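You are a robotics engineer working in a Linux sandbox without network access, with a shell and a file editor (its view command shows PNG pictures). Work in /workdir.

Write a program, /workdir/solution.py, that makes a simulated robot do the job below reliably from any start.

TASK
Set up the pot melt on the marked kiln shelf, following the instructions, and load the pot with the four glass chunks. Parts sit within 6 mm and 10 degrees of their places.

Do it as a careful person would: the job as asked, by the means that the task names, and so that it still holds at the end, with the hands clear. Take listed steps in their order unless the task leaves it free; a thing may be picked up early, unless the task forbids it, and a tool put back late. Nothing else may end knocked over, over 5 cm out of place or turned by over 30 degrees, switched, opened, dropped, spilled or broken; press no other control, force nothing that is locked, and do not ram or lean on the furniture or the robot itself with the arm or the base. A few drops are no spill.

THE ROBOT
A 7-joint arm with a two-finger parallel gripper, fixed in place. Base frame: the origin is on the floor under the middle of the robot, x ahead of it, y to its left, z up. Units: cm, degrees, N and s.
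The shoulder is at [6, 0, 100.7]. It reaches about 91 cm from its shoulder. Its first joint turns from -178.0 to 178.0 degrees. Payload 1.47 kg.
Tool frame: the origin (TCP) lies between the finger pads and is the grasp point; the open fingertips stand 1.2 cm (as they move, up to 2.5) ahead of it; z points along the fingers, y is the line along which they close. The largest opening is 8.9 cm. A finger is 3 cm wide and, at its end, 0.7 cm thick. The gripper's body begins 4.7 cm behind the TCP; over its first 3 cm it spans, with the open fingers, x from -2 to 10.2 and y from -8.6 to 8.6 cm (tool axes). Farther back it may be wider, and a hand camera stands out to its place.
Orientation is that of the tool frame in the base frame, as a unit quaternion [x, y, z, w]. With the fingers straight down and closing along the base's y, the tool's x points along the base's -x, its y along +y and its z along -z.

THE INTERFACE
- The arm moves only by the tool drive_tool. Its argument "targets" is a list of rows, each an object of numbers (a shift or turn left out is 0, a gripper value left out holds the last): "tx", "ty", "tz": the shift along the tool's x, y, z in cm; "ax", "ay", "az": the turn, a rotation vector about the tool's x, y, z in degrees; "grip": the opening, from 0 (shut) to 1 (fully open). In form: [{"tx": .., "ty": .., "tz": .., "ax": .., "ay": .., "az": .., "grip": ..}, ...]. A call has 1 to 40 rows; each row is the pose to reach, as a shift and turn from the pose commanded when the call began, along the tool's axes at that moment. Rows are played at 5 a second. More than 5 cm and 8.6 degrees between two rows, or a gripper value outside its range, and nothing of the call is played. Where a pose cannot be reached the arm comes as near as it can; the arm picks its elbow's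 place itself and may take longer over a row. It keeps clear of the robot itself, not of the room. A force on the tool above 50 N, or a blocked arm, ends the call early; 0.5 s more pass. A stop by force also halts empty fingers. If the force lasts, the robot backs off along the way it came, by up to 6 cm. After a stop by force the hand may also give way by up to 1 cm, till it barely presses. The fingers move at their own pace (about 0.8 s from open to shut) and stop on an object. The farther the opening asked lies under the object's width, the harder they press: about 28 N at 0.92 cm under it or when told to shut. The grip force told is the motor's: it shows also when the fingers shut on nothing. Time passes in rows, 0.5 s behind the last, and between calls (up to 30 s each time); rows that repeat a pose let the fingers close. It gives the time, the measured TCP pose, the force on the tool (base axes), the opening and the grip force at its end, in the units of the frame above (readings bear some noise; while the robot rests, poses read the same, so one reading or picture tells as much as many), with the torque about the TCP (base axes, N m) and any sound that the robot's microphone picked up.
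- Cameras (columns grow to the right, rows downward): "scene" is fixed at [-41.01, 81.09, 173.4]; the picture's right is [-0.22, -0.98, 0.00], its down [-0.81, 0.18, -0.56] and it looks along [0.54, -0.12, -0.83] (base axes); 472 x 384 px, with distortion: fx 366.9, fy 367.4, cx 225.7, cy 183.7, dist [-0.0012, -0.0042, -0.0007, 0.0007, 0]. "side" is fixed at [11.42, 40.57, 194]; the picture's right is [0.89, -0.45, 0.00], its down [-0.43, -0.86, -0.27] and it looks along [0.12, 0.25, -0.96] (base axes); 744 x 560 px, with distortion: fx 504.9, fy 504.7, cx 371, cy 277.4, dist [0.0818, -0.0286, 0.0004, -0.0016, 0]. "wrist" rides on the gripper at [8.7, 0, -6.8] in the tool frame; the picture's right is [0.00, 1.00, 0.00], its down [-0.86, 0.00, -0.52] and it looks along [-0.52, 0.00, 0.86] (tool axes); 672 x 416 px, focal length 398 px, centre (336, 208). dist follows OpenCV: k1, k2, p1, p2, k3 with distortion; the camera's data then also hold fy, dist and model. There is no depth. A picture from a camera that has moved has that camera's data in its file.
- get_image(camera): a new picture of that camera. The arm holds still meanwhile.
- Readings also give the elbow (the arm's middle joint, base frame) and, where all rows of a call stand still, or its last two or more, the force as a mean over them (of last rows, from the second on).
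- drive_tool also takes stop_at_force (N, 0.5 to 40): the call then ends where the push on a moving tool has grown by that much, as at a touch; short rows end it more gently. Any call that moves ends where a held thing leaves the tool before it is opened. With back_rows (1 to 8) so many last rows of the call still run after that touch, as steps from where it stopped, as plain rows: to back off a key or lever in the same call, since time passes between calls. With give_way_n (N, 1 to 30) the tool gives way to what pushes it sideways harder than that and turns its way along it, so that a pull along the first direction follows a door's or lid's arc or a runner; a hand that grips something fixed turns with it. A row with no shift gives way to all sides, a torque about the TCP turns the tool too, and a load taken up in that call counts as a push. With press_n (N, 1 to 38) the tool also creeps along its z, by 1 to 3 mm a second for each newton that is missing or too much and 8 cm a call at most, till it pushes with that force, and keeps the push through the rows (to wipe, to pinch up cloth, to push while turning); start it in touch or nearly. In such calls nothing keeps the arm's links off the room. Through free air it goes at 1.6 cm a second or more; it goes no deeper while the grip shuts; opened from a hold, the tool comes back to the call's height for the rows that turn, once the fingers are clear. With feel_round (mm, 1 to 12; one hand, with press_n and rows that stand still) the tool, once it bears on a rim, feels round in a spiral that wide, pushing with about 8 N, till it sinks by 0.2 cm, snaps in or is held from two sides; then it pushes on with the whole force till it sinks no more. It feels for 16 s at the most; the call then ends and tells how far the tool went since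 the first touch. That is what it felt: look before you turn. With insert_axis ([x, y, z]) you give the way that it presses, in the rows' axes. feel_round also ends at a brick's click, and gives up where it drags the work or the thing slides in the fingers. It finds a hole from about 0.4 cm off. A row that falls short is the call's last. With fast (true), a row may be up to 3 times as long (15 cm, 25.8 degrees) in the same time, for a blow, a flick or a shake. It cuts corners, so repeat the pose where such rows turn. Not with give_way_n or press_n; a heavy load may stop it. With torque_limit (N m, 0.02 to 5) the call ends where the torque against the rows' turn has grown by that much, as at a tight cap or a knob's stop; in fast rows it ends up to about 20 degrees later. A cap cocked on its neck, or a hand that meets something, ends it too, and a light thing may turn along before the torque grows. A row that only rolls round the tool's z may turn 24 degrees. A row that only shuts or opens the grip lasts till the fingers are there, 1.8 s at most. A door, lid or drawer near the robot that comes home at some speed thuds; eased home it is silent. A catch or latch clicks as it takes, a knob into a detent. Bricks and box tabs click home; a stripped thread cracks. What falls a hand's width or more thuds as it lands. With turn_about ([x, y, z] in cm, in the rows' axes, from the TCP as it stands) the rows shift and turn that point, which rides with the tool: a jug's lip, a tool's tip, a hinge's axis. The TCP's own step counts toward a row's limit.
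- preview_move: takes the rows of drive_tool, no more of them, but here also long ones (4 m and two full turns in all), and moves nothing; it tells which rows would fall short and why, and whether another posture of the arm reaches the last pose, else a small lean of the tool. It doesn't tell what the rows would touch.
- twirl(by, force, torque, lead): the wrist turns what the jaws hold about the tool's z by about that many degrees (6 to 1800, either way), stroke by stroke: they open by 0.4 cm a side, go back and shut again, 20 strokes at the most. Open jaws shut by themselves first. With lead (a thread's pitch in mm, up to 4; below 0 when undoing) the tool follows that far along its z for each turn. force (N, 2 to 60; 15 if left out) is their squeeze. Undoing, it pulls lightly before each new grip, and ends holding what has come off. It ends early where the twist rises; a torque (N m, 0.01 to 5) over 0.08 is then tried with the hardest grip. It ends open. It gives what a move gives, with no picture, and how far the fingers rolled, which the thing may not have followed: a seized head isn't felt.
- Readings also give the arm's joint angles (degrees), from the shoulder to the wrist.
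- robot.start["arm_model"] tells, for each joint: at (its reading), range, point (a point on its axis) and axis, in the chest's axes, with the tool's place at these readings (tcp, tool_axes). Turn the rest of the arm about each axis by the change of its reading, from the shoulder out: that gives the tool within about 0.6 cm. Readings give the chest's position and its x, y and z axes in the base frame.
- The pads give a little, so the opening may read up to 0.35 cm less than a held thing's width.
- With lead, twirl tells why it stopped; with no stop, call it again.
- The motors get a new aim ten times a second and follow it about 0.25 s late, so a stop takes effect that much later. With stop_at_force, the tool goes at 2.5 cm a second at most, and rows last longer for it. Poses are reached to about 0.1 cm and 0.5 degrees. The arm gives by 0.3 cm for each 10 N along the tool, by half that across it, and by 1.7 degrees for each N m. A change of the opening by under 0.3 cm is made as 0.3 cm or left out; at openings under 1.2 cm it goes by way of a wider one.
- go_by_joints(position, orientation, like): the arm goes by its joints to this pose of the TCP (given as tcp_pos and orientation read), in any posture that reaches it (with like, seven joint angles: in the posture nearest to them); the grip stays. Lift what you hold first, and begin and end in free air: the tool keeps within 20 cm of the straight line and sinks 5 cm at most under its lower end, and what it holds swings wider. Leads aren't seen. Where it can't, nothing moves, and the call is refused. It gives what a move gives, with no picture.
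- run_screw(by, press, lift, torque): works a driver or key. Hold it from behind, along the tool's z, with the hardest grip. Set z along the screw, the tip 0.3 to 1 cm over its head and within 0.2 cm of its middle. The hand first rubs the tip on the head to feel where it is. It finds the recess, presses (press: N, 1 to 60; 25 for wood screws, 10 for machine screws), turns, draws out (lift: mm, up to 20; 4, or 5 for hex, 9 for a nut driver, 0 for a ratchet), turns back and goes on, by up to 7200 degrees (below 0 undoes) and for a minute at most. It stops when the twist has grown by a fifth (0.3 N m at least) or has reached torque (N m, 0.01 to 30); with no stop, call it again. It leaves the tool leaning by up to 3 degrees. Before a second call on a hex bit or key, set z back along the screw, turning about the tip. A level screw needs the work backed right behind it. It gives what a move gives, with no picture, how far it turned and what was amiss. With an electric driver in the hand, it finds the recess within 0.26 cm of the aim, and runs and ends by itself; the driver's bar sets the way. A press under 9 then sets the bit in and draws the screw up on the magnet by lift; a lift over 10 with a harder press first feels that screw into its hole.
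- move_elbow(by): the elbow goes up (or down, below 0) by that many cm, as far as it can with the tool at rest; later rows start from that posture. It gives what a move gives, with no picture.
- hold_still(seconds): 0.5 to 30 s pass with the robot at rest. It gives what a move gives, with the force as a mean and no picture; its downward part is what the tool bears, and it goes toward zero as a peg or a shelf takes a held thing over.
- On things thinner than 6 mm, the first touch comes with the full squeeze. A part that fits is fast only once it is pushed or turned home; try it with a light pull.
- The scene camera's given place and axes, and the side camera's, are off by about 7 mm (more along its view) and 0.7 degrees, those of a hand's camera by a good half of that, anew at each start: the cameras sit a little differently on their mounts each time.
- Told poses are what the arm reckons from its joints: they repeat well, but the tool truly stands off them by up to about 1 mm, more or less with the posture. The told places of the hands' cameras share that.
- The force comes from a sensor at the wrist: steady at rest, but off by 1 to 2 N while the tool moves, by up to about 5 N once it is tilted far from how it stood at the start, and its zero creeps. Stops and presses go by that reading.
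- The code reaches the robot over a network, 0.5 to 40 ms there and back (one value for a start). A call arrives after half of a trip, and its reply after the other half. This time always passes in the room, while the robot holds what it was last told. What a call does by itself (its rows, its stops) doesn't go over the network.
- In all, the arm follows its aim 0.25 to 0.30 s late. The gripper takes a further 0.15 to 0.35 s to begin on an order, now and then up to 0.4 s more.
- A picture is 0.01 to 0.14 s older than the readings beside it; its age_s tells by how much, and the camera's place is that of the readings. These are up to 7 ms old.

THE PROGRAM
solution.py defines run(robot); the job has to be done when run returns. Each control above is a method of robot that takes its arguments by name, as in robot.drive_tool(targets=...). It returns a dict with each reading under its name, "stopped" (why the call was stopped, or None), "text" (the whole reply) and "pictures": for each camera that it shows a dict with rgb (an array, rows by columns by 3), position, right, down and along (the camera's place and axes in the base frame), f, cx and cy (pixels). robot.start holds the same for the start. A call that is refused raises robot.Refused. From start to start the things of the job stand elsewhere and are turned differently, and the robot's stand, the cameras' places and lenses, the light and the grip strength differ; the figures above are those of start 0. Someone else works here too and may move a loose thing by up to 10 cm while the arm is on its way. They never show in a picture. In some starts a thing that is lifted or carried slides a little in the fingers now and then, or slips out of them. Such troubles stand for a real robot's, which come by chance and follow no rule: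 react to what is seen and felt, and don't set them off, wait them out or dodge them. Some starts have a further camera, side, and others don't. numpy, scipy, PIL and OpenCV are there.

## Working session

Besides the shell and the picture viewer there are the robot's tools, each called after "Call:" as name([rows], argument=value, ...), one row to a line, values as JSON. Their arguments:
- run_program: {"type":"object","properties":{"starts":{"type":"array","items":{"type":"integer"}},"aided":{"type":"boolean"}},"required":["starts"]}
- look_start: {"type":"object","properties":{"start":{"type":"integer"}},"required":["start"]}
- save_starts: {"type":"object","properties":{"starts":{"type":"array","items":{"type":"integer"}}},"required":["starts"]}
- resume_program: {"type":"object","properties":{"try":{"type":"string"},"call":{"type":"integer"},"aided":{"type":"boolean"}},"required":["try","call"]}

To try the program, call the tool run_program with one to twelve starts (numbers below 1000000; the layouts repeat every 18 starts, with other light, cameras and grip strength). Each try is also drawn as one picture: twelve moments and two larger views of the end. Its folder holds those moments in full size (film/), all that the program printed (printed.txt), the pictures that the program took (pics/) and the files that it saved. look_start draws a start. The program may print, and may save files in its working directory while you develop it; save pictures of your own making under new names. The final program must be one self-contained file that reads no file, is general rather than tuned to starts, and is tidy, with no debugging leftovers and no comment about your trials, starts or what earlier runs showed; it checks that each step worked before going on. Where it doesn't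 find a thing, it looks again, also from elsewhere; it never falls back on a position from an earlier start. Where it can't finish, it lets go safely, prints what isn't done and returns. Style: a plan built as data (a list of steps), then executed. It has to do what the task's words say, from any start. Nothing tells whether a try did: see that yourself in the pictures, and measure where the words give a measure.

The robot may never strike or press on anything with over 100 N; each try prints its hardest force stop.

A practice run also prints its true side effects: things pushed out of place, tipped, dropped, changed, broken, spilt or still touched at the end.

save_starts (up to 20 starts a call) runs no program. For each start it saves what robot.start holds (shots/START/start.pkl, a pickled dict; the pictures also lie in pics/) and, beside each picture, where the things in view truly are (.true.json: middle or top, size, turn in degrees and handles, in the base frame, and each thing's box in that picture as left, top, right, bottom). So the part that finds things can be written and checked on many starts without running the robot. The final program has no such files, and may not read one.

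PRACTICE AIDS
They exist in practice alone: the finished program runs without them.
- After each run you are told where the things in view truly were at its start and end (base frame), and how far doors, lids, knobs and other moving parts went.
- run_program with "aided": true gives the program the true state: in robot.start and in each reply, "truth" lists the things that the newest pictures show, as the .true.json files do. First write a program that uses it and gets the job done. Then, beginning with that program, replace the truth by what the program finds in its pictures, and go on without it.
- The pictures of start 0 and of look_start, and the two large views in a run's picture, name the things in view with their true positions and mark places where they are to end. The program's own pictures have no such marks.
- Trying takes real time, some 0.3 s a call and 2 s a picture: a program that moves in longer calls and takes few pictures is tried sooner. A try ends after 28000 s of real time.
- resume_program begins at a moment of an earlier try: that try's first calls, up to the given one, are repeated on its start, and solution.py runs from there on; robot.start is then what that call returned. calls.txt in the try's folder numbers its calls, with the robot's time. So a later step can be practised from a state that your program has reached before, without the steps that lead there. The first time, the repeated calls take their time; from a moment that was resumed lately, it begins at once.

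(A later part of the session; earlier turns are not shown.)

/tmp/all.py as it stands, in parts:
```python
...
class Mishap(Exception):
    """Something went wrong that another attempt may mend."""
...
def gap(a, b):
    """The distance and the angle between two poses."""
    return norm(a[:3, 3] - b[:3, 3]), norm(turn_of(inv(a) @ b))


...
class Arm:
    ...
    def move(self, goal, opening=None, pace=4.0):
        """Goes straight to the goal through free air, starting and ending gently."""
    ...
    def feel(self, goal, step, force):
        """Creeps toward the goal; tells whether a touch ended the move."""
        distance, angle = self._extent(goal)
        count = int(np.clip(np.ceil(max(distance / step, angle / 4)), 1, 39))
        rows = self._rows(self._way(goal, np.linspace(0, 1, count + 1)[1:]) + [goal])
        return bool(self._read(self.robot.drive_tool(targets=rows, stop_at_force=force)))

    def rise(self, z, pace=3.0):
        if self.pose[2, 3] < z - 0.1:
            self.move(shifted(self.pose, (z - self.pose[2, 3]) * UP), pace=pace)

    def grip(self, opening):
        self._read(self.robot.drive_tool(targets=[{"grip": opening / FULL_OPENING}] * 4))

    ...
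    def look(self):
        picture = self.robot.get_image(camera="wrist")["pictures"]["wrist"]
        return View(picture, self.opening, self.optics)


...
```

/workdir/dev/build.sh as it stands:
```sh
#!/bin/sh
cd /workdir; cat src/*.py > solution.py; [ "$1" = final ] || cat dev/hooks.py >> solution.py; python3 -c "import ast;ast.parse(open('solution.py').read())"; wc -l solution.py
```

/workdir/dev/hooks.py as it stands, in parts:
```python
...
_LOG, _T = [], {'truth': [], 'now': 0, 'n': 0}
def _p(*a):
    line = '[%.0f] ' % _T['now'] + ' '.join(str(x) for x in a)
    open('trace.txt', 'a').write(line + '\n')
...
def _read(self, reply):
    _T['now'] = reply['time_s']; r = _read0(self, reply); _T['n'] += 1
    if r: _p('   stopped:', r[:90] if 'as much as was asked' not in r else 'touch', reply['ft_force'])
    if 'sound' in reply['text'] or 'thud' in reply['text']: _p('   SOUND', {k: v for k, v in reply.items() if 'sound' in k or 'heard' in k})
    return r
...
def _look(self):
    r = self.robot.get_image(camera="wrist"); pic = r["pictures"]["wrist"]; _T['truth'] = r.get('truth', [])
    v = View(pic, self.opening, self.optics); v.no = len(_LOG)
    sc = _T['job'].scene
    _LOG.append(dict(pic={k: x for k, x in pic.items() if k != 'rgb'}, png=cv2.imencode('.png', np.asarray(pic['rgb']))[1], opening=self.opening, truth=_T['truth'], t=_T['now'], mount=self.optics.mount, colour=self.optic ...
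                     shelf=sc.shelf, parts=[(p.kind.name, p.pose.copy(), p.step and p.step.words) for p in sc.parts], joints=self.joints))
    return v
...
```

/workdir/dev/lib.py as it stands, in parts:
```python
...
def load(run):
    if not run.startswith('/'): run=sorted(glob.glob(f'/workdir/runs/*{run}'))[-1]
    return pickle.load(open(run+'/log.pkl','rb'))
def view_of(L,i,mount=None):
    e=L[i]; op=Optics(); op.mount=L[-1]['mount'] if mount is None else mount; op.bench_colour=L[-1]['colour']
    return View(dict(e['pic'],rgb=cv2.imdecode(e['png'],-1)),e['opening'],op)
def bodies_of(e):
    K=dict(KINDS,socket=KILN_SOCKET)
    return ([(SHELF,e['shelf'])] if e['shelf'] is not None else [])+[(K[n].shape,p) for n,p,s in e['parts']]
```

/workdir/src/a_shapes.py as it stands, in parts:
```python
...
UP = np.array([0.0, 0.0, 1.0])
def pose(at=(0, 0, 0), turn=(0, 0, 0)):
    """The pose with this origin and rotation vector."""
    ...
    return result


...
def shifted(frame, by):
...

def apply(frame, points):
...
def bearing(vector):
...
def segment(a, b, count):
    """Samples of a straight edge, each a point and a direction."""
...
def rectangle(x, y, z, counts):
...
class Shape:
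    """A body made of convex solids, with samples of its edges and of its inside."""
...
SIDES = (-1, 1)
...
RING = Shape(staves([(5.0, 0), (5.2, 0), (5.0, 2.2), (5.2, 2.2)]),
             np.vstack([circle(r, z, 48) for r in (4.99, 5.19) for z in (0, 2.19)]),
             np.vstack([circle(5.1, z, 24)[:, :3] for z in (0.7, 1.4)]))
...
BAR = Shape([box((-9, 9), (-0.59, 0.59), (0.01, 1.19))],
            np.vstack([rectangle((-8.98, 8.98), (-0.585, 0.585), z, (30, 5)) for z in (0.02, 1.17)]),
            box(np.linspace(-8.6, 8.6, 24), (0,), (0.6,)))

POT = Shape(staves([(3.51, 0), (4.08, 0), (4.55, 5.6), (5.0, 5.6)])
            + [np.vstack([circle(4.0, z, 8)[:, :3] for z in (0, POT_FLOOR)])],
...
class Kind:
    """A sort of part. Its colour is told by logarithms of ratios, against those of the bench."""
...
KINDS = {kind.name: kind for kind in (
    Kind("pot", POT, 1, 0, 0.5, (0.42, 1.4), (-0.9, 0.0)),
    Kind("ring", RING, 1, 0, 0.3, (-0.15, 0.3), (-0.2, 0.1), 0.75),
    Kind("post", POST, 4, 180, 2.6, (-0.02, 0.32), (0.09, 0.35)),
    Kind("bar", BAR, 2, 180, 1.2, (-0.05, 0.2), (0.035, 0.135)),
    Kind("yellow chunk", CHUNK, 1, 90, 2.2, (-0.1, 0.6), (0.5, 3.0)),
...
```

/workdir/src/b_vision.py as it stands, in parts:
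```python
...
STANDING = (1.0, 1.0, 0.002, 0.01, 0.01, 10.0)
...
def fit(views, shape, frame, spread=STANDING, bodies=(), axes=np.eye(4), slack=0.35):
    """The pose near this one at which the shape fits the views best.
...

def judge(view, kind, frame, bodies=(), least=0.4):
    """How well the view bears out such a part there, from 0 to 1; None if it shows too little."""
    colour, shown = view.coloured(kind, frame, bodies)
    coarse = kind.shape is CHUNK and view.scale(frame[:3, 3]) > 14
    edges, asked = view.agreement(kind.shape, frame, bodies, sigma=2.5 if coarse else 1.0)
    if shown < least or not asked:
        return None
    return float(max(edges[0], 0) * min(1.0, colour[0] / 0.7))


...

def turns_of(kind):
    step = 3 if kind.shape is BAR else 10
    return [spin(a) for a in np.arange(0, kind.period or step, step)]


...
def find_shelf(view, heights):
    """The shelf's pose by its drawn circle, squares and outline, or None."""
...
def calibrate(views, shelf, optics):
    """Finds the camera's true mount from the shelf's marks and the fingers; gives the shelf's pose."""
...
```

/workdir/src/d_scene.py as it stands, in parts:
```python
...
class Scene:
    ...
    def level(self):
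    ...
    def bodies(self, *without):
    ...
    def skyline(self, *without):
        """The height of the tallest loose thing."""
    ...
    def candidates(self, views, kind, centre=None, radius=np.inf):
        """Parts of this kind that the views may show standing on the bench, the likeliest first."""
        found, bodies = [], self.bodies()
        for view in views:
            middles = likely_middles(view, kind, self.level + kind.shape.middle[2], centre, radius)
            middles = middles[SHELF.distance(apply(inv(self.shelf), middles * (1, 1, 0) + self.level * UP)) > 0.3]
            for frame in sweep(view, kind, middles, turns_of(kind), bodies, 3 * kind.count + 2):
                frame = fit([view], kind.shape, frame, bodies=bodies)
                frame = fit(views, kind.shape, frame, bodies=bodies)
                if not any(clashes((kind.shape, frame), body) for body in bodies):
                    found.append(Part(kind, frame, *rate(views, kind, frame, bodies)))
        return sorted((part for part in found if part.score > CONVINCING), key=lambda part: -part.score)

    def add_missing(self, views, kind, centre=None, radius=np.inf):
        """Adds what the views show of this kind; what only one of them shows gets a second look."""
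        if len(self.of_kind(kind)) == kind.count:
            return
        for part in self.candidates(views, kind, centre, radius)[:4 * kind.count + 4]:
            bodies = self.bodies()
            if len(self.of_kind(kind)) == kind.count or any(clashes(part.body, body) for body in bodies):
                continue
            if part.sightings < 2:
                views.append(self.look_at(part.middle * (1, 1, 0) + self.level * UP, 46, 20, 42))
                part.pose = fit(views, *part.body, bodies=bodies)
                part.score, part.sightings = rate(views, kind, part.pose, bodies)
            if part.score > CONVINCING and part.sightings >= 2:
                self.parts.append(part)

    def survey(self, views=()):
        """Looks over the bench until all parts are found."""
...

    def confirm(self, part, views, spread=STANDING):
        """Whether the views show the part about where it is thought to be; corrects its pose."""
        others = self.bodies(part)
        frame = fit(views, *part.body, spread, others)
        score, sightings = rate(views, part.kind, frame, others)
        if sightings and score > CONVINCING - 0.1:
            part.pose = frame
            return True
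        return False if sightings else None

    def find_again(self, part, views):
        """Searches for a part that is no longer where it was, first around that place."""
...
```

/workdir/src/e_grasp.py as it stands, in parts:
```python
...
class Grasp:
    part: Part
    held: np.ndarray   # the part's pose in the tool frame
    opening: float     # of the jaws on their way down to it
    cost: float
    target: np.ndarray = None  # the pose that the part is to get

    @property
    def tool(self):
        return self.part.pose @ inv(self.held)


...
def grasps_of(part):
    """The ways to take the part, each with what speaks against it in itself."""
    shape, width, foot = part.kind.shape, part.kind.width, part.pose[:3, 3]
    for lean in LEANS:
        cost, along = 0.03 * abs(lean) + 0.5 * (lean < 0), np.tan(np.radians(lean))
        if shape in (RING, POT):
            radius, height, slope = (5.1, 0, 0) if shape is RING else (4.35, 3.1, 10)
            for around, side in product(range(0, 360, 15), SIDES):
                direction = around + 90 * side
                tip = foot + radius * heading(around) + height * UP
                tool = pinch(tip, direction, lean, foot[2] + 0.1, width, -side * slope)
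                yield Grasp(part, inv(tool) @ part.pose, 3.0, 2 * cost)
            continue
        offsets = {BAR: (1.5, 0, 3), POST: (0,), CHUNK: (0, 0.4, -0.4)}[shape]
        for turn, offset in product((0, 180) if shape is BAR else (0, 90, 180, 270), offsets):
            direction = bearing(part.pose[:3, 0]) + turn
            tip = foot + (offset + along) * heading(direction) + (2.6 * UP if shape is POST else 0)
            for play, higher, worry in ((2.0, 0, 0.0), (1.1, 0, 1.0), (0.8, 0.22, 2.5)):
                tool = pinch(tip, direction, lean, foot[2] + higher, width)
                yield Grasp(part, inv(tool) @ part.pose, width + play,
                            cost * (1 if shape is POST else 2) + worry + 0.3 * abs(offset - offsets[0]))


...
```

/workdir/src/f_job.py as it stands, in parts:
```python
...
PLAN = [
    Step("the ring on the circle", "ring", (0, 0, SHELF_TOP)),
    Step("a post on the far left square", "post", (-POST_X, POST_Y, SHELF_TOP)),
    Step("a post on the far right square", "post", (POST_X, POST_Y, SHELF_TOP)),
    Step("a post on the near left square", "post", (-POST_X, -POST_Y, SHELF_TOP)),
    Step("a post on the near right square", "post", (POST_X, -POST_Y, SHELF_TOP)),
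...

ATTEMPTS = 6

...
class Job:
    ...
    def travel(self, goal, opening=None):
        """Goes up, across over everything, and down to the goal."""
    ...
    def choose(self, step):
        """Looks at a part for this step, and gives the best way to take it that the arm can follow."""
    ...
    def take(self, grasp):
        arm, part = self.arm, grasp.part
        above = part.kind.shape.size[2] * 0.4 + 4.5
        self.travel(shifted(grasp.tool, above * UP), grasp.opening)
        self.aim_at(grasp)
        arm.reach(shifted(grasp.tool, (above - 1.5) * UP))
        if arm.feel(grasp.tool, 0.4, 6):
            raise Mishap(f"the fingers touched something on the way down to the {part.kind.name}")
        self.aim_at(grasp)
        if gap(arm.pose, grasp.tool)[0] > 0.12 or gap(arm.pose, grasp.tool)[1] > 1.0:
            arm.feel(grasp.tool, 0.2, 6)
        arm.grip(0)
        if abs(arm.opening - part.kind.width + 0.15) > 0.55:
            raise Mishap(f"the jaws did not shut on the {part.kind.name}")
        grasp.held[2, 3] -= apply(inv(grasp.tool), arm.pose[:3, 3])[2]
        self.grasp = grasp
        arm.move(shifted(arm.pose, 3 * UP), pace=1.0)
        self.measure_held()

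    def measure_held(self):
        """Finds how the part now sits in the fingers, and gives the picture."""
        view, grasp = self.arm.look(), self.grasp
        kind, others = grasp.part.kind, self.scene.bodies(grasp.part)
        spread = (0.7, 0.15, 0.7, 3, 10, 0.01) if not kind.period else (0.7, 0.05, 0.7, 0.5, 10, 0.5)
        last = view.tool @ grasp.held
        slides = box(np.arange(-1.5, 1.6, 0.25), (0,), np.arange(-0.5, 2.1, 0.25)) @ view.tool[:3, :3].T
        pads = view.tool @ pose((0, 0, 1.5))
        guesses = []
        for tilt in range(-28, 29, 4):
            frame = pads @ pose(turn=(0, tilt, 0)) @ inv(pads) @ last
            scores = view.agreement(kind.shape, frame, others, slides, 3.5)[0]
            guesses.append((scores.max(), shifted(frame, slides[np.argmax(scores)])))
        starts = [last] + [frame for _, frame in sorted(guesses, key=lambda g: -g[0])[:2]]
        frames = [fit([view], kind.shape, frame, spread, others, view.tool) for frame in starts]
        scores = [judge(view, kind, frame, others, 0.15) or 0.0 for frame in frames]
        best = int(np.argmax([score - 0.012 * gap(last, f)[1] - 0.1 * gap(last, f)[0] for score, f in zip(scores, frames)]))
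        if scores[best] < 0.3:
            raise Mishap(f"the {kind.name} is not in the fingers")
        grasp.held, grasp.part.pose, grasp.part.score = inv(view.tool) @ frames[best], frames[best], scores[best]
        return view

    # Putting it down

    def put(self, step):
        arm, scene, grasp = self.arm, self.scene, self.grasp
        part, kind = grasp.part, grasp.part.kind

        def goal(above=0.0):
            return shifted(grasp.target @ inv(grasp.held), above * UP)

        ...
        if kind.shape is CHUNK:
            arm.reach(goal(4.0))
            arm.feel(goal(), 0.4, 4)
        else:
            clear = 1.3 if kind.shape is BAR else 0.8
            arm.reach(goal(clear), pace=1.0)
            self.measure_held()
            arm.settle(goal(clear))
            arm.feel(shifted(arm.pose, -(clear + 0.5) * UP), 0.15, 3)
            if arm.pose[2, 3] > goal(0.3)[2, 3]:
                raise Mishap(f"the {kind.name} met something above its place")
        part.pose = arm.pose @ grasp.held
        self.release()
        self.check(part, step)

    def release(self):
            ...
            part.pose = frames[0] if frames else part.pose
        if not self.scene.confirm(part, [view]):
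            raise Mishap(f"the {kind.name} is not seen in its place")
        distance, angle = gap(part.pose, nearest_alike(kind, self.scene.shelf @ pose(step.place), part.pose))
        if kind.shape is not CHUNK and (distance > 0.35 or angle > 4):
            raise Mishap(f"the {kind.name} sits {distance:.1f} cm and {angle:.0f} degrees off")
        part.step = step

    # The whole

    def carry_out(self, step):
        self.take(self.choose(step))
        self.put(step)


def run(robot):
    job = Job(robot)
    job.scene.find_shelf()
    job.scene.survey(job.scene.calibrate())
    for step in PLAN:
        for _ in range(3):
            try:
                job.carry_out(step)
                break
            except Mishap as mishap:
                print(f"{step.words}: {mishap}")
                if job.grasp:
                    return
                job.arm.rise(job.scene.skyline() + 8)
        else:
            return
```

View /tmp/a.png

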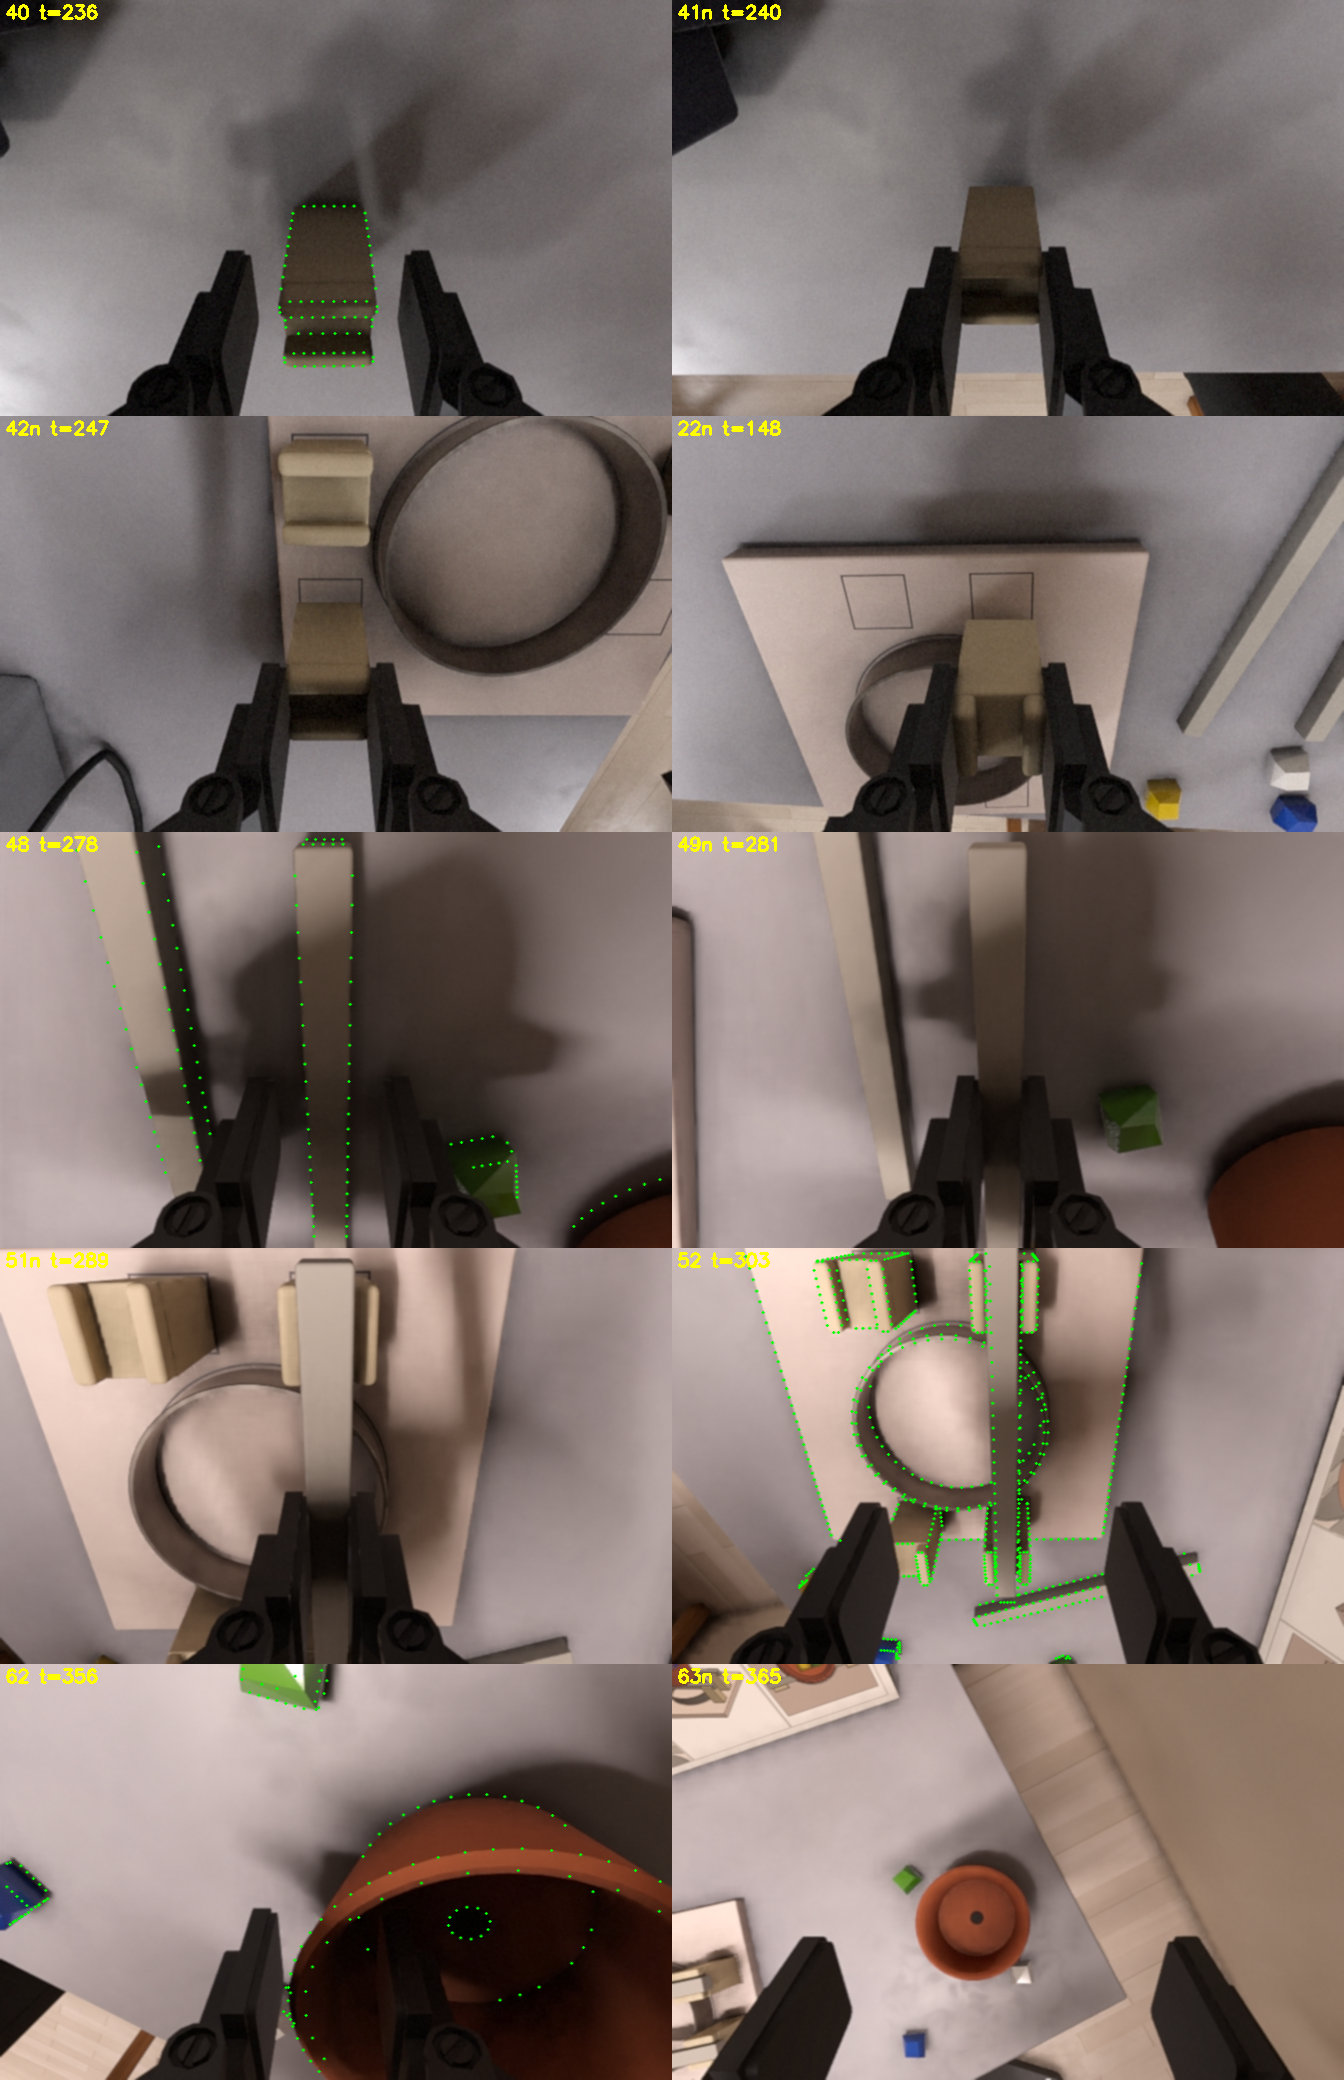

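```bash
cd /workdir && python3 - <<'EOF'
s=open('src/a_shapes.py').read()
s=s.replace('''POT = Shape(''','''BAR_ENDS, PAST_BAR_ENDS = (Shape([BAR.corners], np.vstack(edges)) for edges in (
    [rectangle((7.9 * s, 8.98 * s), (-0.585, 0.585), z, (3, 6))[6 * 1:] for s in SIDES for z in (0.02, 1.17)],
    [segment((9.3 * s, y, z), (10.5 * s, y, z), 5) for s in SIDES for y in (-0.585, 0.585) for z in (0.02, 1.17)]))

POT = Shape(''',1)
s=s.replace('[6 * 1:]','[6:]')
s=s.replace('Kind("pot", POT, 1, 0, 0.5,','Kind("pot", POT, 1, 0, 0.9,').replace('Kind("ring", RING, 1, 0, 0.3,','Kind("ring", RING, 1, 0, 0.5,')
open('src/a_shapes.py','w').write(s)

s=open('src/b_vision.py').read()
s=s.replace('''def judge(''','''def locate(views, kind, frame, bodies=()):
    """Fits a part that rests on something level. A bar is also slid along till its ends fit."""
    frame = fit(views, kind.shape, frame, bodies=bodies)
    if kind.shape is BAR:
        steps = np.arange(-3, 3.01, 0.1)
        shifts, scores = steps[:, None] * frame[:3, 0], -0.3 * np.abs(steps)
        for view, (shape, sign) in product(views, ((BAR_ENDS, 1), (PAST_BAR_ENDS, -1))):
            agreement, asked = view.agreement(shape, frame, bodies, shifts)
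            scores += sign * asked * np.maximum(agreement, 0)
        frame = fit(views, BAR, shifted(frame, shifts[np.argmax(scores)]), bodies=bodies, slack=0.15)
    return frame


def judge(''')
open('src/b_vision.py','w').write(s)

s=open('src/d_scene.py').read()
s=s.replace("frame = fit(views, kind.shape, frame, bodies=bodies)","frame = locate(views, kind, frame, bodies)")
s=s.replace("part.pose = fit(views, *part.body, bodies=bodies)","part.pose = locate(views, kind, part.pose, bodies)")
s=s.replace("def confirm(self, part, views, spread=STANDING):","def confirm(self, part, views):").replace("frame = fit(views, *part.body, spread, others)","frame = locate(views, part.kind, part.pose, others)")
open('src/d_scene.py','w').write(s)

s=open('src/e_grasp.py').read()
s=s.replace("offsets = {BAR: (1.5, 0, 3),","offsets = {BAR: (0, 1.5, -1.5, 3, -3),").replace("0.3 * abs(offset - offsets[0])","0.4 * abs(offset)")
s=s.replace("(2.6 * UP if","(2.5 * UP if")
s=s.replace('''    target: np.ndarray = None  # the pose that the part is to get
''','''    target: np.ndarray = None  # the pose that the part is to get
    origin: np.ndarray = None  # the pose from which it was taken
    slid: float = 0.0          # how far it has sunk in the fingers
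''')
open('src/e_grasp.py','w').write(s)

s=open('src/f_job.py').read()
a=s.index("        arm.grip(0)\n"); b=s.index("    # Putting it down")
s=s[:a]+'''        arm.grip(0)
        if abs(arm.opening - part.kind.width) > min(0.5, 0.6 * part.kind.width):
            arm.grip(grasp.opening)
            raise Mishap(f"the jaws did not shut on the {part.kind.name}")
        grasp.held[2, 3] -= apply(inv(grasp.tool), arm.pose[:3, 3])[2]
        grasp.origin, self.grasp = part.pose, grasp
        arm.move(shifted(arm.pose, 3 * UP), pace=1.0)
        self.measure_held()

    def holding(self):
        return self.arm.opening > 0.5 * self.grasp.part.kind.width

    def measure_held(self):
        """Finds how the part now sits in the fingers, and gives the picture."""
        grasp, part = self.grasp, self.grasp.part
        if not self.holding():
            raise Mishap(f"the {part.kind.name} has slipped out")
        view = self.arm.look()
        last = view.tool @ grasp.held
        part.pose, part.score = in_fingers(view, part.kind, last, self.scene.bodies(part))
        if part.score < 0.25:
            raise Mishap(f"it can't be seen how the {part.kind.name} sits in the fingers")
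        grasp.held = inv(view.tool) @ part.pose
        grasp.slid += apply(last - part.pose, part.kind.shape.middle)[2]
        return view

'''+s[b:]
a=s.index("    # The whole")
s=s[:a]+'''    # The whole

    def set_back(self):
        """Puts the held part down where it was taken from."""
        arm, grasp = self.arm, self.grasp
        goal = grasp.origin @ inv(grasp.held)
        if norm((goal - arm.pose)[:2, 3]) > 1:
            self.travel(shifted(goal, 3 * UP))
        arm.feel(shifted(goal, -2 * UP), 0.2, 3)
        grasp.part.pose = grasp.origin
        self.release()

    def recover(self):
        """Leaves the hand empty and clear after a mishap."""
        arm, scene = self.arm, self.scene
        if self.grasp and self.holding():
            self.set_back()
        lost, self.grasp = self.grasp, None
        arm.rise(scene.skyline(lost and lost.part) + 8)
        if lost:
            lost.part.pose = arm.pose @ lost.held
            scene.find_again(lost.part, [])

    def carry_out(self, step):
        for _ in range(ATTEMPTS):
            try:
                self.take(self.choose(step))
                self.put(step)
                return True
            except Mishap as mishap:
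                print(f"Putting {step.words}: {mishap}.")
                self.recover()
        return False


def run(robot):
    job = Job(robot)
    job.scene.find_shelf()
    job.scene.survey(job.scene.calibrate())
    for step in PLAN:
        if not job.carry_out(step):
            return
'''
s=s.replace('''            arm.feel(shifted(arm.pose, -(clear + 0.5) * UP), 0.15, 3)
            if arm.pose[2, 3] > goal(0.3)[2, 3]:''','''            arm.feel(shifted(arm.pose, -(clear + 0.7) * UP), 0.15, 3)
            if not self.holding():
                raise Mishap(f"the {kind.name} has slipped out")
            if arm.pose[2, 3] > goal(0.5)[2, 3]:''')
s=s.replace("ATTEMPTS = 6","ATTEMPTS = 4")
open('src/f_job.py','w').write(s)

s=open('src/b_vision.py').read()
s=s.replace('''def turns_of(''','''def in_fingers(view, kind, last, bodies):
    """The pose of a held part, and how well it is seen. It may have sunk and swung between the pads."""
    shape = kind.shape
    pads = pose(apply(view.tool, (0, 0, 1.7)), (0, 0, bearing(view.tool[:3, 1]) - 90))
    sinks = np.arange(-0.2, 2.3, 0.1)[:, None] * -UP
    guesses = []
    for swing in range(-24, 25, 4):
        frame = pads @ pose(turn=(0, swing, 0)) @ inv(pads) @ last
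        scores = view.agreement(shape, frame, bodies, sinks, 2.5)[0] - 0.006 * abs(swing)
        guesses.append((scores.max(), shifted(frame, sinks[np.argmax(scores)])))
    starts = [last] + [frame for _, frame in sorted(guesses, key=lambda g: -g[0])[:2]]
    spread = (0.03, 0.01, 0.1, 0.1, 0.3, 0.1) if kind.period else (0.3, 0.1, 0.3, 2, 2, 0.01)
    frames = [fit([view], shape, frame, spread, bodies, pads, 0.2) for frame in starts]
    scores = [judge(view, kind, frame, bodies, 0.15) or 0.0 for frame in frames]
    merits = [score - 0.012 * gap(last, f)[1] - 0.06 * gap(last, f)[0] for score, f in zip(scores, frames)]
    best = int(np.argmax(merits))
    return (last if shape is BAR else frames[best]), scores[best]


def turns_of(''')
open('src/b_vision.py','w').write(s)
s=open('dev/hooks.py').read()
s=s.replace("joints=self.joints))","joints=self.joints, held=_T['job'].grasp and (_T['job'].grasp.part.kind.name, _T['job'].grasp.held.copy())))")
s=s.replace("    if r: _p(","    if r and 'left the tool' in r: _p('   SLIP at', np.round(self.pose[:3, 3], 1))\n    elif r: _p(")
open('dev/hooks.py','w').write(s)
EOF
dev/build.sh; cd dev; cat > dbg1.py <<'EOF'
from lib import *
print(BAR_ENDS.edges[:12])
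L=load('008_start3')
for idx in ([48],[49],[46,47]):
    V=[view_of(L,i) for i in idx]; e=L[49]; B=bodies_of(e)
    for j,(s,f) in enumerate(B):
        if s is BAR:
            t=min([t for t in e['truth'] if 'bar' in t['name']],key=lambda t:norm(f[:3,3]-t['centre']))
            print(idx,[ (locate(V,KINDS['bar'],f@pose((d,0,0)),B[:j]+B[j+1:])[:2,3]-t['centre'][:2]).round(2) for d in (0,-1.5,1.5)])
EOF
python3 dbg1.py
```

```text
1403 solution.py
[[-8.17  -0.585  0.02  -1.     0.     0.   ]
 [-8.44  -0.585  0.02  -1.     0.     0.   ]
 [-8.71  -0.585  0.02  -1.     0.     0.   ]
 [-8.98  -0.418  0.02   0.     1.     0.   ]
 [-8.98  -0.251  0.02   0.     1.     0.   ]
 [-8.98  -0.084  0.02   0.     1.     0.   ]
 [-8.98   0.084  0.02   0.     1.     0.   ]
 [-8.98   0.251  0.02   0.     1.     0.   ]
 [-8.98   0.418  0.02   0.     1.     0.   ]
 [-8.71   0.585  0.02   1.     0.     0.   ]
 [-8.44   0.585  0.02   1.     0.     0.   ]
 [-8.17   0.585  0.02   1.     0.     0.   ]]
[48] [array([-0.  ,  0.01]), array([-0.  ,  0.01]), array([0.  , 0.01])]
[48] [array([ 0.08, -0.03]), array([ 0.08, -0.03]), array([ 0.08, -0.03])]
[49] [array([ 0.04, -0.  ]), array([ 0.04, -0.  ]), array([ 0.04, -0.  ])]
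[49] [array([ 0.13, -0.01]), array([ 0.13, -0.01]), array([ 0.13, -0.01])]
[46, 47] [array([0.05, 0.05]), array([0.05, 0.05]), array([0.04, 0.05])]
[46, 47] [array([-0.  ,  0.06]), array([-0.  ,  0.06]), array([-0.  ,  0.06])]
```

Call:
run_program(starts=[0,1,4,5,6,7], aided=true)

```text
start 0: the program ran to its end; ended at 444 s after 268 calls; force stops 0; side effects: none; picture: runs/009_start0/film.png
truly, at the start (base frame, cm): marked kiln shelf middle [50.0, 49.2, 69.2], turned -38.0 degrees; steel ring middle [27.5, 52.7, 69.6], turned -41.0 degrees; notched kiln post middle [31.1, 65.4, 71.0], turned -35.0 degrees; notched kiln post middle [15.9, 55.5, 71.0], turned -67.0 degrees; notched kiln post middle [37.8, 64.8, 71.0], turned -69.0 degrees; notched kiln post middle [24.3, 74.9, 71.0], turned -34.0 degrees; ceramic bar middle [57.2, 37.8, 69.1], turned 45.0 degrees; ceramic bar middle [61.0, 34.7, 69.1], turned 58.0 degrees; clay melt pot middle [69.4, 28.1, 71.3], turned -47.0 degrees; blue glass chunk middle [58.5, 23.2, 69.5], turned -47.0 degrees; white glass chunk middle [60.6, 10.8, 69.4], turned -52.0 degrees; green glass chunk middle [51.2, 24.3, 69.5], turned -12.0 degrees; yellow glass chunk middle [46.0, 31.1, 69.5], turned 27.0 degrees
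truly, at the end (base frame, cm): marked kiln shelf middle [50.0, 49.2, 69.2], turned -38.0 degrees; steel ring middle [50.1, 49.3, 71.0], turned -64.0 degrees; notched kiln post middle [57.4, 47.0, 72.4], turned 142.0 degrees; notched kiln post middle [46.1, 56.0, 72.4], turned -38.0 degrees; notched kiln post middle [42.5, 51.4, 72.4], turned -38.0 degrees; notched kiln post middle [53.9, 42.7, 72.4], turned -38.0 degrees; ceramic bar middle [48.2, 47.1, 74.7], turned -37.0 degrees; ceramic bar middle [51.7, 51.6, 74.7], turned -38.0 degrees; clay melt pot middle [67.0, 29.3, 71.3], turned -46.0 degrees; blue glass chunk middle [58.5, 23.2, 69.5], turned -47.0 degrees; white glass chunk middle [60.6, 10.8, 69.4], turned -52.0 degrees; green glass chunk middle [51.2, 24.3, 69.5], turned -12.0 degrees; yellow glass chunk middle [46.0, 31.1, 69.5], turned 27.0 degrees
truly, parts that move: program dial turns from 0 (shut) to 240 (open) degrees: 0 at the start, 0 to 0 on the way, 0 at the end; kiln power switch turns from 0 (shut) to 24 (open) degrees: 0 at the start, 0 to 0 on the way, 0 at the end
Putting the pot on the bars: it can't be seen how the pot sits in the fingers.
Putting the pot on the bars: the pot is not where it was.
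A blue chunk is not where it was; looking for it.
Putting the pot on the bars: it can't be seen how the pot sits in the fingers.
A blue chunk is not where it was; looking for it.
Putting the pot on the bars: the pot is not where it was.
time 443.9 calls 181 pics 77 cpu 55

start 1: the program ran to its end; ended at 450 s after 270 calls; force stops 0; side effects: none; picture: runs/009_start1/film.png
truly, at the start (base frame, cm): marked kiln shelf middle [55.7, 33.5, 69.2], turned -41.0 degrees; steel ring middle [32.2, 37.0, 69.6], turned 26.0 degrees; notched kiln post middle [32.1, 55.7, 71.0], turned -11.0 degrees; notched kiln post middle [38.6, 48.1, 71.0], turned -22.0 degrees; notched kiln post middle [27.8, 47.1, 71.0], turned -64.0 degrees; notched kiln post middle [23.1, 43.2, 71.0], turned -50.0 degrees; ceramic bar middle [47.7, 18.2, 69.1], turned -63.0 degrees; ceramic bar middle [67.6, 26.5, 69.1], turned 39.0 degrees; clay melt pot middle [78.0, 14.0, 71.3], turned -77.0 degrees; blue glass chunk middle [72.2, 4.9, 69.5], turned -31.0 degrees; white glass chunk middle [64.6, 0.3, 69.4], turned -12.0 degrees; green glass chunk middle [65.7, 15.9, 69.5], turned -15.0 degrees; yellow glass chunk middle [60.3, 11.7, 69.5], turned -133.0 degrees; program dial middle [7.0, 73.9, 87.8], turned to 0.0 degrees (shut 0.0, open 240.0)
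truly, at the end (base frame, cm): marked kiln shelf middle [55.7, 33.5, 69.2], turned -41.0 degrees; steel ring middle [55.6, 33.4, 71.0], turned 15.0 degrees; notched kiln post middle [59.2, 26.5, 72.4], turned -41.0 degrees; notched kiln post middle [52.2, 40.3, 72.4], turned -41.0 degrees; notched kiln post middle [63.0, 30.9, 72.4], turned -41.0 degrees; notched kiln post middle [48.3, 36.0, 72.4], turned -41.0 degrees; ceramic bar middle [57.5, 35.7, 74.7], turned -41.0 degrees; ceramic bar middle [53.8, 31.3, 74.7], turned -41.0 degrees; clay melt pot middle [76.6, 16.3, 71.3], turned -83.0 degrees; blue glass chunk middle [72.2, 4.9, 69.5], turned -31.0 degrees; white glass chunk middle [64.6, 0.3, 69.4], turned -12.0 degrees; green glass chunk middle [65.7, 15.9, 69.5], turned -15.0 degrees; yellow glass chunk middle [60.3, 11.7, 69.5], turned -133.0 degrees; glass kiln plug middle [53.0, 52.7, 79.5], turned -45.0 degrees; leaflet middle [83.2, 49.8, 81.8], turned -43.0 degrees
truly, parts that move: program dial turns from 0 (shut) to 240 (open) degrees: 0 at the start, 0 to 0 on the way, 0 at the end; kiln power switch turns from 0 (shut) to 24 (open) degrees: 0 at the start, 0 to 0 on the way, 0 at the end
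Putting the pot on the bars: it can't be seen how the pot sits in the fingers.
Putting the pot on the bars: the pot is not where it was.
Putting the pot on the bars: it can't be seen how the pot sits in the fingers.
A white chunk is not where it was; looking for it.
Putting the pot on the bars: the pot is not where it was.
time 450.3 calls 181 pics 79 cpu 100

start 4: the program ran to its end; ended at 446 s after 268 calls; force stops 0; side effects: none; picture: runs/009_start4/film.png
truly, at the start (base frame, cm): marked kiln shelf middle [38.4, 23.1, 69.2], turned -128.0 degrees; steel ring middle [26.1, 37.3, 69.6], turned 48.0 degrees; notched kiln post middle [12.4, 40.4, 71.0], turned -45.0 degrees; notched kiln post middle [8.0, 48.5, 71.0], turned -40.0 degrees; notched kiln post middle [21.3, 52.6, 71.0], turned -38.0 degrees; notched kiln post middle [29.8, 52.2, 71.0], turned -81.0 degrees; ceramic bar middle [55.1, 18.3, 69.1], turned 39.0 degrees; ceramic bar middle [59.6, 14.3, 69.1], turned 49.0 degrees; clay melt pot middle [68.6, 8.2, 71.3], turned -37.0 degrees; blue glass chunk middle [50.2, 0.1, 69.5], turned -41.0 degrees; white glass chunk middle [51.6, 5.3, 69.4], turned -28.0 degrees; green glass chunk middle [57.3, 5.8, 69.5], turned -41.0 degrees; yellow glass chunk middle [43.8, 7.8, 69.5], turned -34.0 degrees
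truly, at the end (base frame, cm): marked kiln shelf middle [38.5, 23.1, 69.2], turned -128.0 degrees; steel ring middle [38.4, 23.2, 71.0], turned 37.0 degrees; notched kiln post middle [45.1, 27.0, 72.4], turned -128.0 degrees; notched kiln post middle [36.3, 15.7, 72.4], turned -128.0 degrees; notched kiln post middle [40.6, 30.6, 72.4], turned -128.0 degrees; notched kiln post middle [31.7, 19.3, 72.4], turned -128.0 degrees; ceramic bar middle [40.7, 21.3, 74.7], turned 52.0 degrees; ceramic bar middle [36.2, 24.9, 74.7], turned 52.0 degrees; clay melt pot middle [65.8, 8.1, 71.3], turned -38.0 degrees; blue glass chunk middle [50.2, 0.1, 69.5], turned -41.0 degrees; white glass chunk middle [51.6, 5.3, 69.4], turned -28.0 degrees; green glass chunk middle [57.3, 5.8, 69.5], turned -41.0 degrees; yellow glass chunk middle [43.8, 7.8, 69.5], turned -34.0 degrees
truly, parts that move: kiln power switch turns from 0 (shut) to 24 (open) degrees: 0 at the start, 0 to 0 on the way, 0 at the end; program dial turns from 0 (shut) to 240 (open) degrees: 0 at the start, 0 to 0 on the way, 0 at the end; kiln stop button slides from 0 (shut) to 3 (open) mm: -0 at the start, -0 to -0 on the way, -0 at the end
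Putting the pot on the bars: it can't be seen how the pot sits in the fingers.
Putting the pot on the bars: the pot is not where it was.
Putting the pot on the bars: it can't be seen how the pot sits in the fingers.
A white chunk is not where it was; looking for it.
Putting the pot on the bars: the pot is not where it was.
time 446.3 calls 183 pics 75 cpu 55

start 5: the program ran to its end; ended at 494 s after 290 calls; force stops 0; side effects: none; picture: runs/009_start5/film.png
truly, at the start (base frame, cm): marked kiln shelf middle [50.3, 46.4, 69.2], turned -46.0 degrees; steel ring middle [29.1, 53.9, 69.6], turned 176.0 degrees; notched kiln post middle [15.8, 57.2, 71.0], turned -29.0 degrees; notched kiln post middle [12.9, 70.0, 71.0], turned -46.0 degrees; notched kiln post middle [25.6, 65.5, 71.0], turned -41.0 degrees; notched kiln post middle [23.6, 70.7, 71.0], turned -48.0 degrees; ceramic bar middle [57.6, 34.9, 69.1], turned 40.0 degrees; ceramic bar middle [61.9, 32.9, 69.1], turned 45.0 degrees; clay melt pot middle [70.2, 29.1, 71.3], turned -115.0 degrees; blue glass chunk middle [56.5, 18.2, 69.5], turned -92.0 degrees; white glass chunk middle [64.9, 16.8, 69.4], turned -39.0 degrees; green glass chunk middle [53.8, 22.6, 69.5], turned -51.0 degrees; yellow glass chunk middle [46.8, 28.1, 69.5], turned 15.0 degrees; glass kiln plug middle [45.9, 66.8, 79.5], turned -45.0 degrees
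truly, at the end (base frame, cm): marked kiln shelf middle [50.3, 46.4, 69.2], turned -46.0 degrees; steel ring middle [50.3, 46.4, 71.0], turned 132.0 degrees; notched kiln post middle [47.5, 53.6, 72.4], turned -46.0 degrees; notched kiln post middle [53.3, 39.2, 72.4], turned -46.0 degrees; notched kiln post middle [57.5, 43.2, 72.4], turned 134.0 degrees; notched kiln post middle [43.4, 49.4, 72.4], turned 134.0 degrees; ceramic bar middle [48.4, 44.2, 74.7], turned 134.0 degrees; ceramic bar middle [52.5, 48.3, 74.7], turned 134.0 degrees; clay melt pot middle [67.9, 30.2, 71.3], turned -120.0 degrees; blue glass chunk middle [56.5, 18.2, 69.5], turned -92.0 degrees; white glass chunk middle [64.9, 16.8, 69.4], turned -39.0 degrees; green glass chunk middle [53.8, 22.6, 69.5], turned -51.0 degrees; yellow glass chunk middle [46.8, 28.1, 69.5], turned 15.0 degrees
truly, parts that move: program dial turns from 0 (shut) to 240 (open) degrees: 0 at the start, 0 to 0 on the way, 0 at the end; kiln power switch turns from 0 (shut) to 24 (open) degrees: 0 at the start, 0 to 0 on the way, 0 at the end; kiln stop button slides from 0 (shut) to 3 (open) mm: -0 at the start, -0 to -0 on the way, -0 at the end
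Putting the ring on the circle: a move was stopped: stopped in row 6: the held thing left the tool; the commanded pose is now the measured one.
Putting the pot on the bars: it can't be seen how the pot sits in the fingers.
Putting the pot on the bars: the pot is not where it was.
Putting the pot on the bars: it can't be seen how the pot sits in the fingers.
Putting the pot on the bars: the pot is not where it was.
time 494.4 calls 198 pics 81 cpu 57

start 6: the program ran to its end; ended at 492 s after 280 calls; force stops 0; side effects: none; picture: runs/009_start6/film.png
truly, at the start (base frame, cm): marked kiln shelf middle [38.1, 37.4, 69.2], turned 141.0 degrees; steel ring middle [25.5, 50.7, 69.6], turned -51.0 degrees; notched kiln post middle [10.5, 49.9, 71.0], turned -75.0 degrees; notched kiln post middle [14.0, 67.3, 71.0], turned -72.0 degrees; notched kiln post middle [15.0, 54.7, 71.0], turned -15.0 degrees; notched kiln post middle [7.0, 55.4, 71.0], turned -68.0 degrees; ceramic bar middle [49.8, 30.9, 69.1], turned 46.0 degrees; ceramic bar middle [54.6, 29.1, 69.1], turned 37.0 degrees; clay melt pot middle [62.9, 22.4, 71.3], turned -127.0 degrees; blue glass chunk middle [57.2, 12.1, 69.5], turned -45.0 degrees; white glass chunk middle [46.7, 14.5, 69.4], turned -53.0 degrees; green glass chunk middle [52.9, 16.4, 69.5], turned -5.0 degrees; yellow glass chunk middle [41.0, 19.7, 69.5], turned -41.0 degrees; glass kiln plug middle [38.8, 59.8, 79.5], turned -45.0 degrees; glass kiln cord middle [22.8, 69.2, 69.7]
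truly, at the end (base frame, cm): marked kiln shelf middle [38.1, 37.4, 69.2], turned 141.0 degrees; steel ring middle [38.1, 37.5, 71.0], turned -105.0 degrees; notched kiln post middle [45.5, 35.2, 72.4], turned 141.0 degrees; notched kiln post middle [42.0, 30.7, 72.4], turned -39.0 degrees; notched kiln post middle [34.3, 44.2, 72.4], turned -39.0 degrees; notched kiln post middle [30.7, 39.8, 72.4], turned -39.0 degrees; ceramic bar middle [36.3, 35.3, 74.7], turned -39.0 degrees; ceramic bar middle [39.9, 39.7, 74.7], turned -39.0 degrees; clay melt pot middle [60.2, 22.5, 71.3], turned -127.0 degrees; blue glass chunk middle [57.2, 12.1, 69.5], turned -45.0 degrees; white glass chunk middle [46.7, 14.5, 69.4], turned -53.0 degrees; green glass chunk middle [52.9, 16.4, 69.5], turned -5.0 degrees; yellow glass chunk middle [41.0, 19.7, 69.5], turned -41.0 degrees; leaflet middle [69.4, 46.2, 81.8], turned -44.0 degrees
truly, parts that move: program dial turns from 0 (shut) to 240 (open) degrees: 0 at the start, 0 to 0 on the way, 0 at the end; kiln power switch turns from 0 (shut) to 24 (open) degrees: 0 at the start, 0 to 0 on the way, 0 at the end
Putting the pot on the bars: it can't be seen how the pot sits in the fingers.
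Putting the pot on the bars: the pot is not where it was.
A white chunk is not where it was; looking for it.
Putting the pot on the bars: it can't be seen how the pot sits in the fingers.
Putting the pot on the bars: the pot is not where it was.
time 491.8 calls 190 pics 80 cpu 114

start 7: the program ran to its end; ended at 505 s after 335 calls; force stops 0; side effects: none; picture: runs/009_start7/film.png
truly, at the start (base frame, cm): marked kiln shelf middle [51.4, 40.4, 69.2], turned -39.0 degrees; steel ring middle [28.5, 44.9, 69.6], turned -38.0 degrees; notched kiln post middle [17.5, 49.6, 71.0], turned -22.0 degrees; notched kiln post middle [14.1, 63.8, 71.0], turned -21.0 degrees; notched kiln post middle [27.7, 57.1, 71.0], turned -60.0 degrees; notched kiln post middle [24.8, 65.6, 71.0], turned -69.0 degrees; ceramic bar middle [59.6, 28.8, 69.1], turned 40.0 degrees; ceramic bar middle [62.9, 23.8, 69.1], turned 47.0 degrees; clay melt pot middle [72.8, 21.1, 71.3], turned -54.0 degrees; blue glass chunk middle [57.1, 11.1, 69.5], turned -76.0 degrees; white glass chunk middle [63.1, 8.8, 69.4], turned -28.0 degrees; green glass chunk middle [63.3, 15.8, 69.5], turned -46.0 degrees; yellow glass chunk middle [45.0, 20.5, 69.5], turned 30.0 degrees
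truly, at the end (base frame, cm): marked kiln shelf middle [51.4, 40.4, 69.2], turned -39.0 degrees; steel ring middle [51.4, 40.3, 71.0], turned -62.0 degrees; notched kiln post middle [47.7, 47.2, 72.4], turned -39.0 degrees; notched kiln post middle [43.9, 42.7, 72.4], turned -39.0 degrees; notched kiln post middle [58.9, 38.1, 72.4], turned -39.0 degrees; notched kiln post middle [55.2, 33.6, 72.4], turned -39.0 degrees; ceramic bar middle [49.7, 38.1, 74.7], turned -39.0 degrees; ceramic bar middle [53.1, 42.7, 74.7], turned -39.0 degrees; clay melt pot middle [50.4, 41.0, 77.5], turned -63.0 degrees; blue glass chunk middle [57.1, 11.1, 69.5], turned -76.0 degrees; white glass chunk middle [63.1, 8.8, 69.4], turned -28.0 degrees; green glass chunk middle [63.3, 15.8, 69.5], turned -46.0 degrees; yellow glass chunk middle [45.0, 20.5, 69.5], turned 30.0 degrees; leaflet middle [76.4, 48.1, 81.8], turned -45.0 degrees; glass kiln plug middle [45.9, 59.8, 79.5], turned -45.0 degrees
truly, parts that move: program dial turns from 0 (shut) to 240 (open) degrees: 0 at the start, 0 to 0 on the way, 0 at the end; kiln power switch turns from 0 (shut) to 24 (open) degrees: 0 at the start, 0 to 0 on the way, 0 at the end
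Putting the pot on the bars: the pot is not seen in its place.
Putting the pot on the bars: the pot is not where it was.
Putting the pot on the bars: there is no way to take a pot.
Putting the pot on the bars: there is no way to take a pot.
time 504.8 calls 214 pics 113 cpu 65
```

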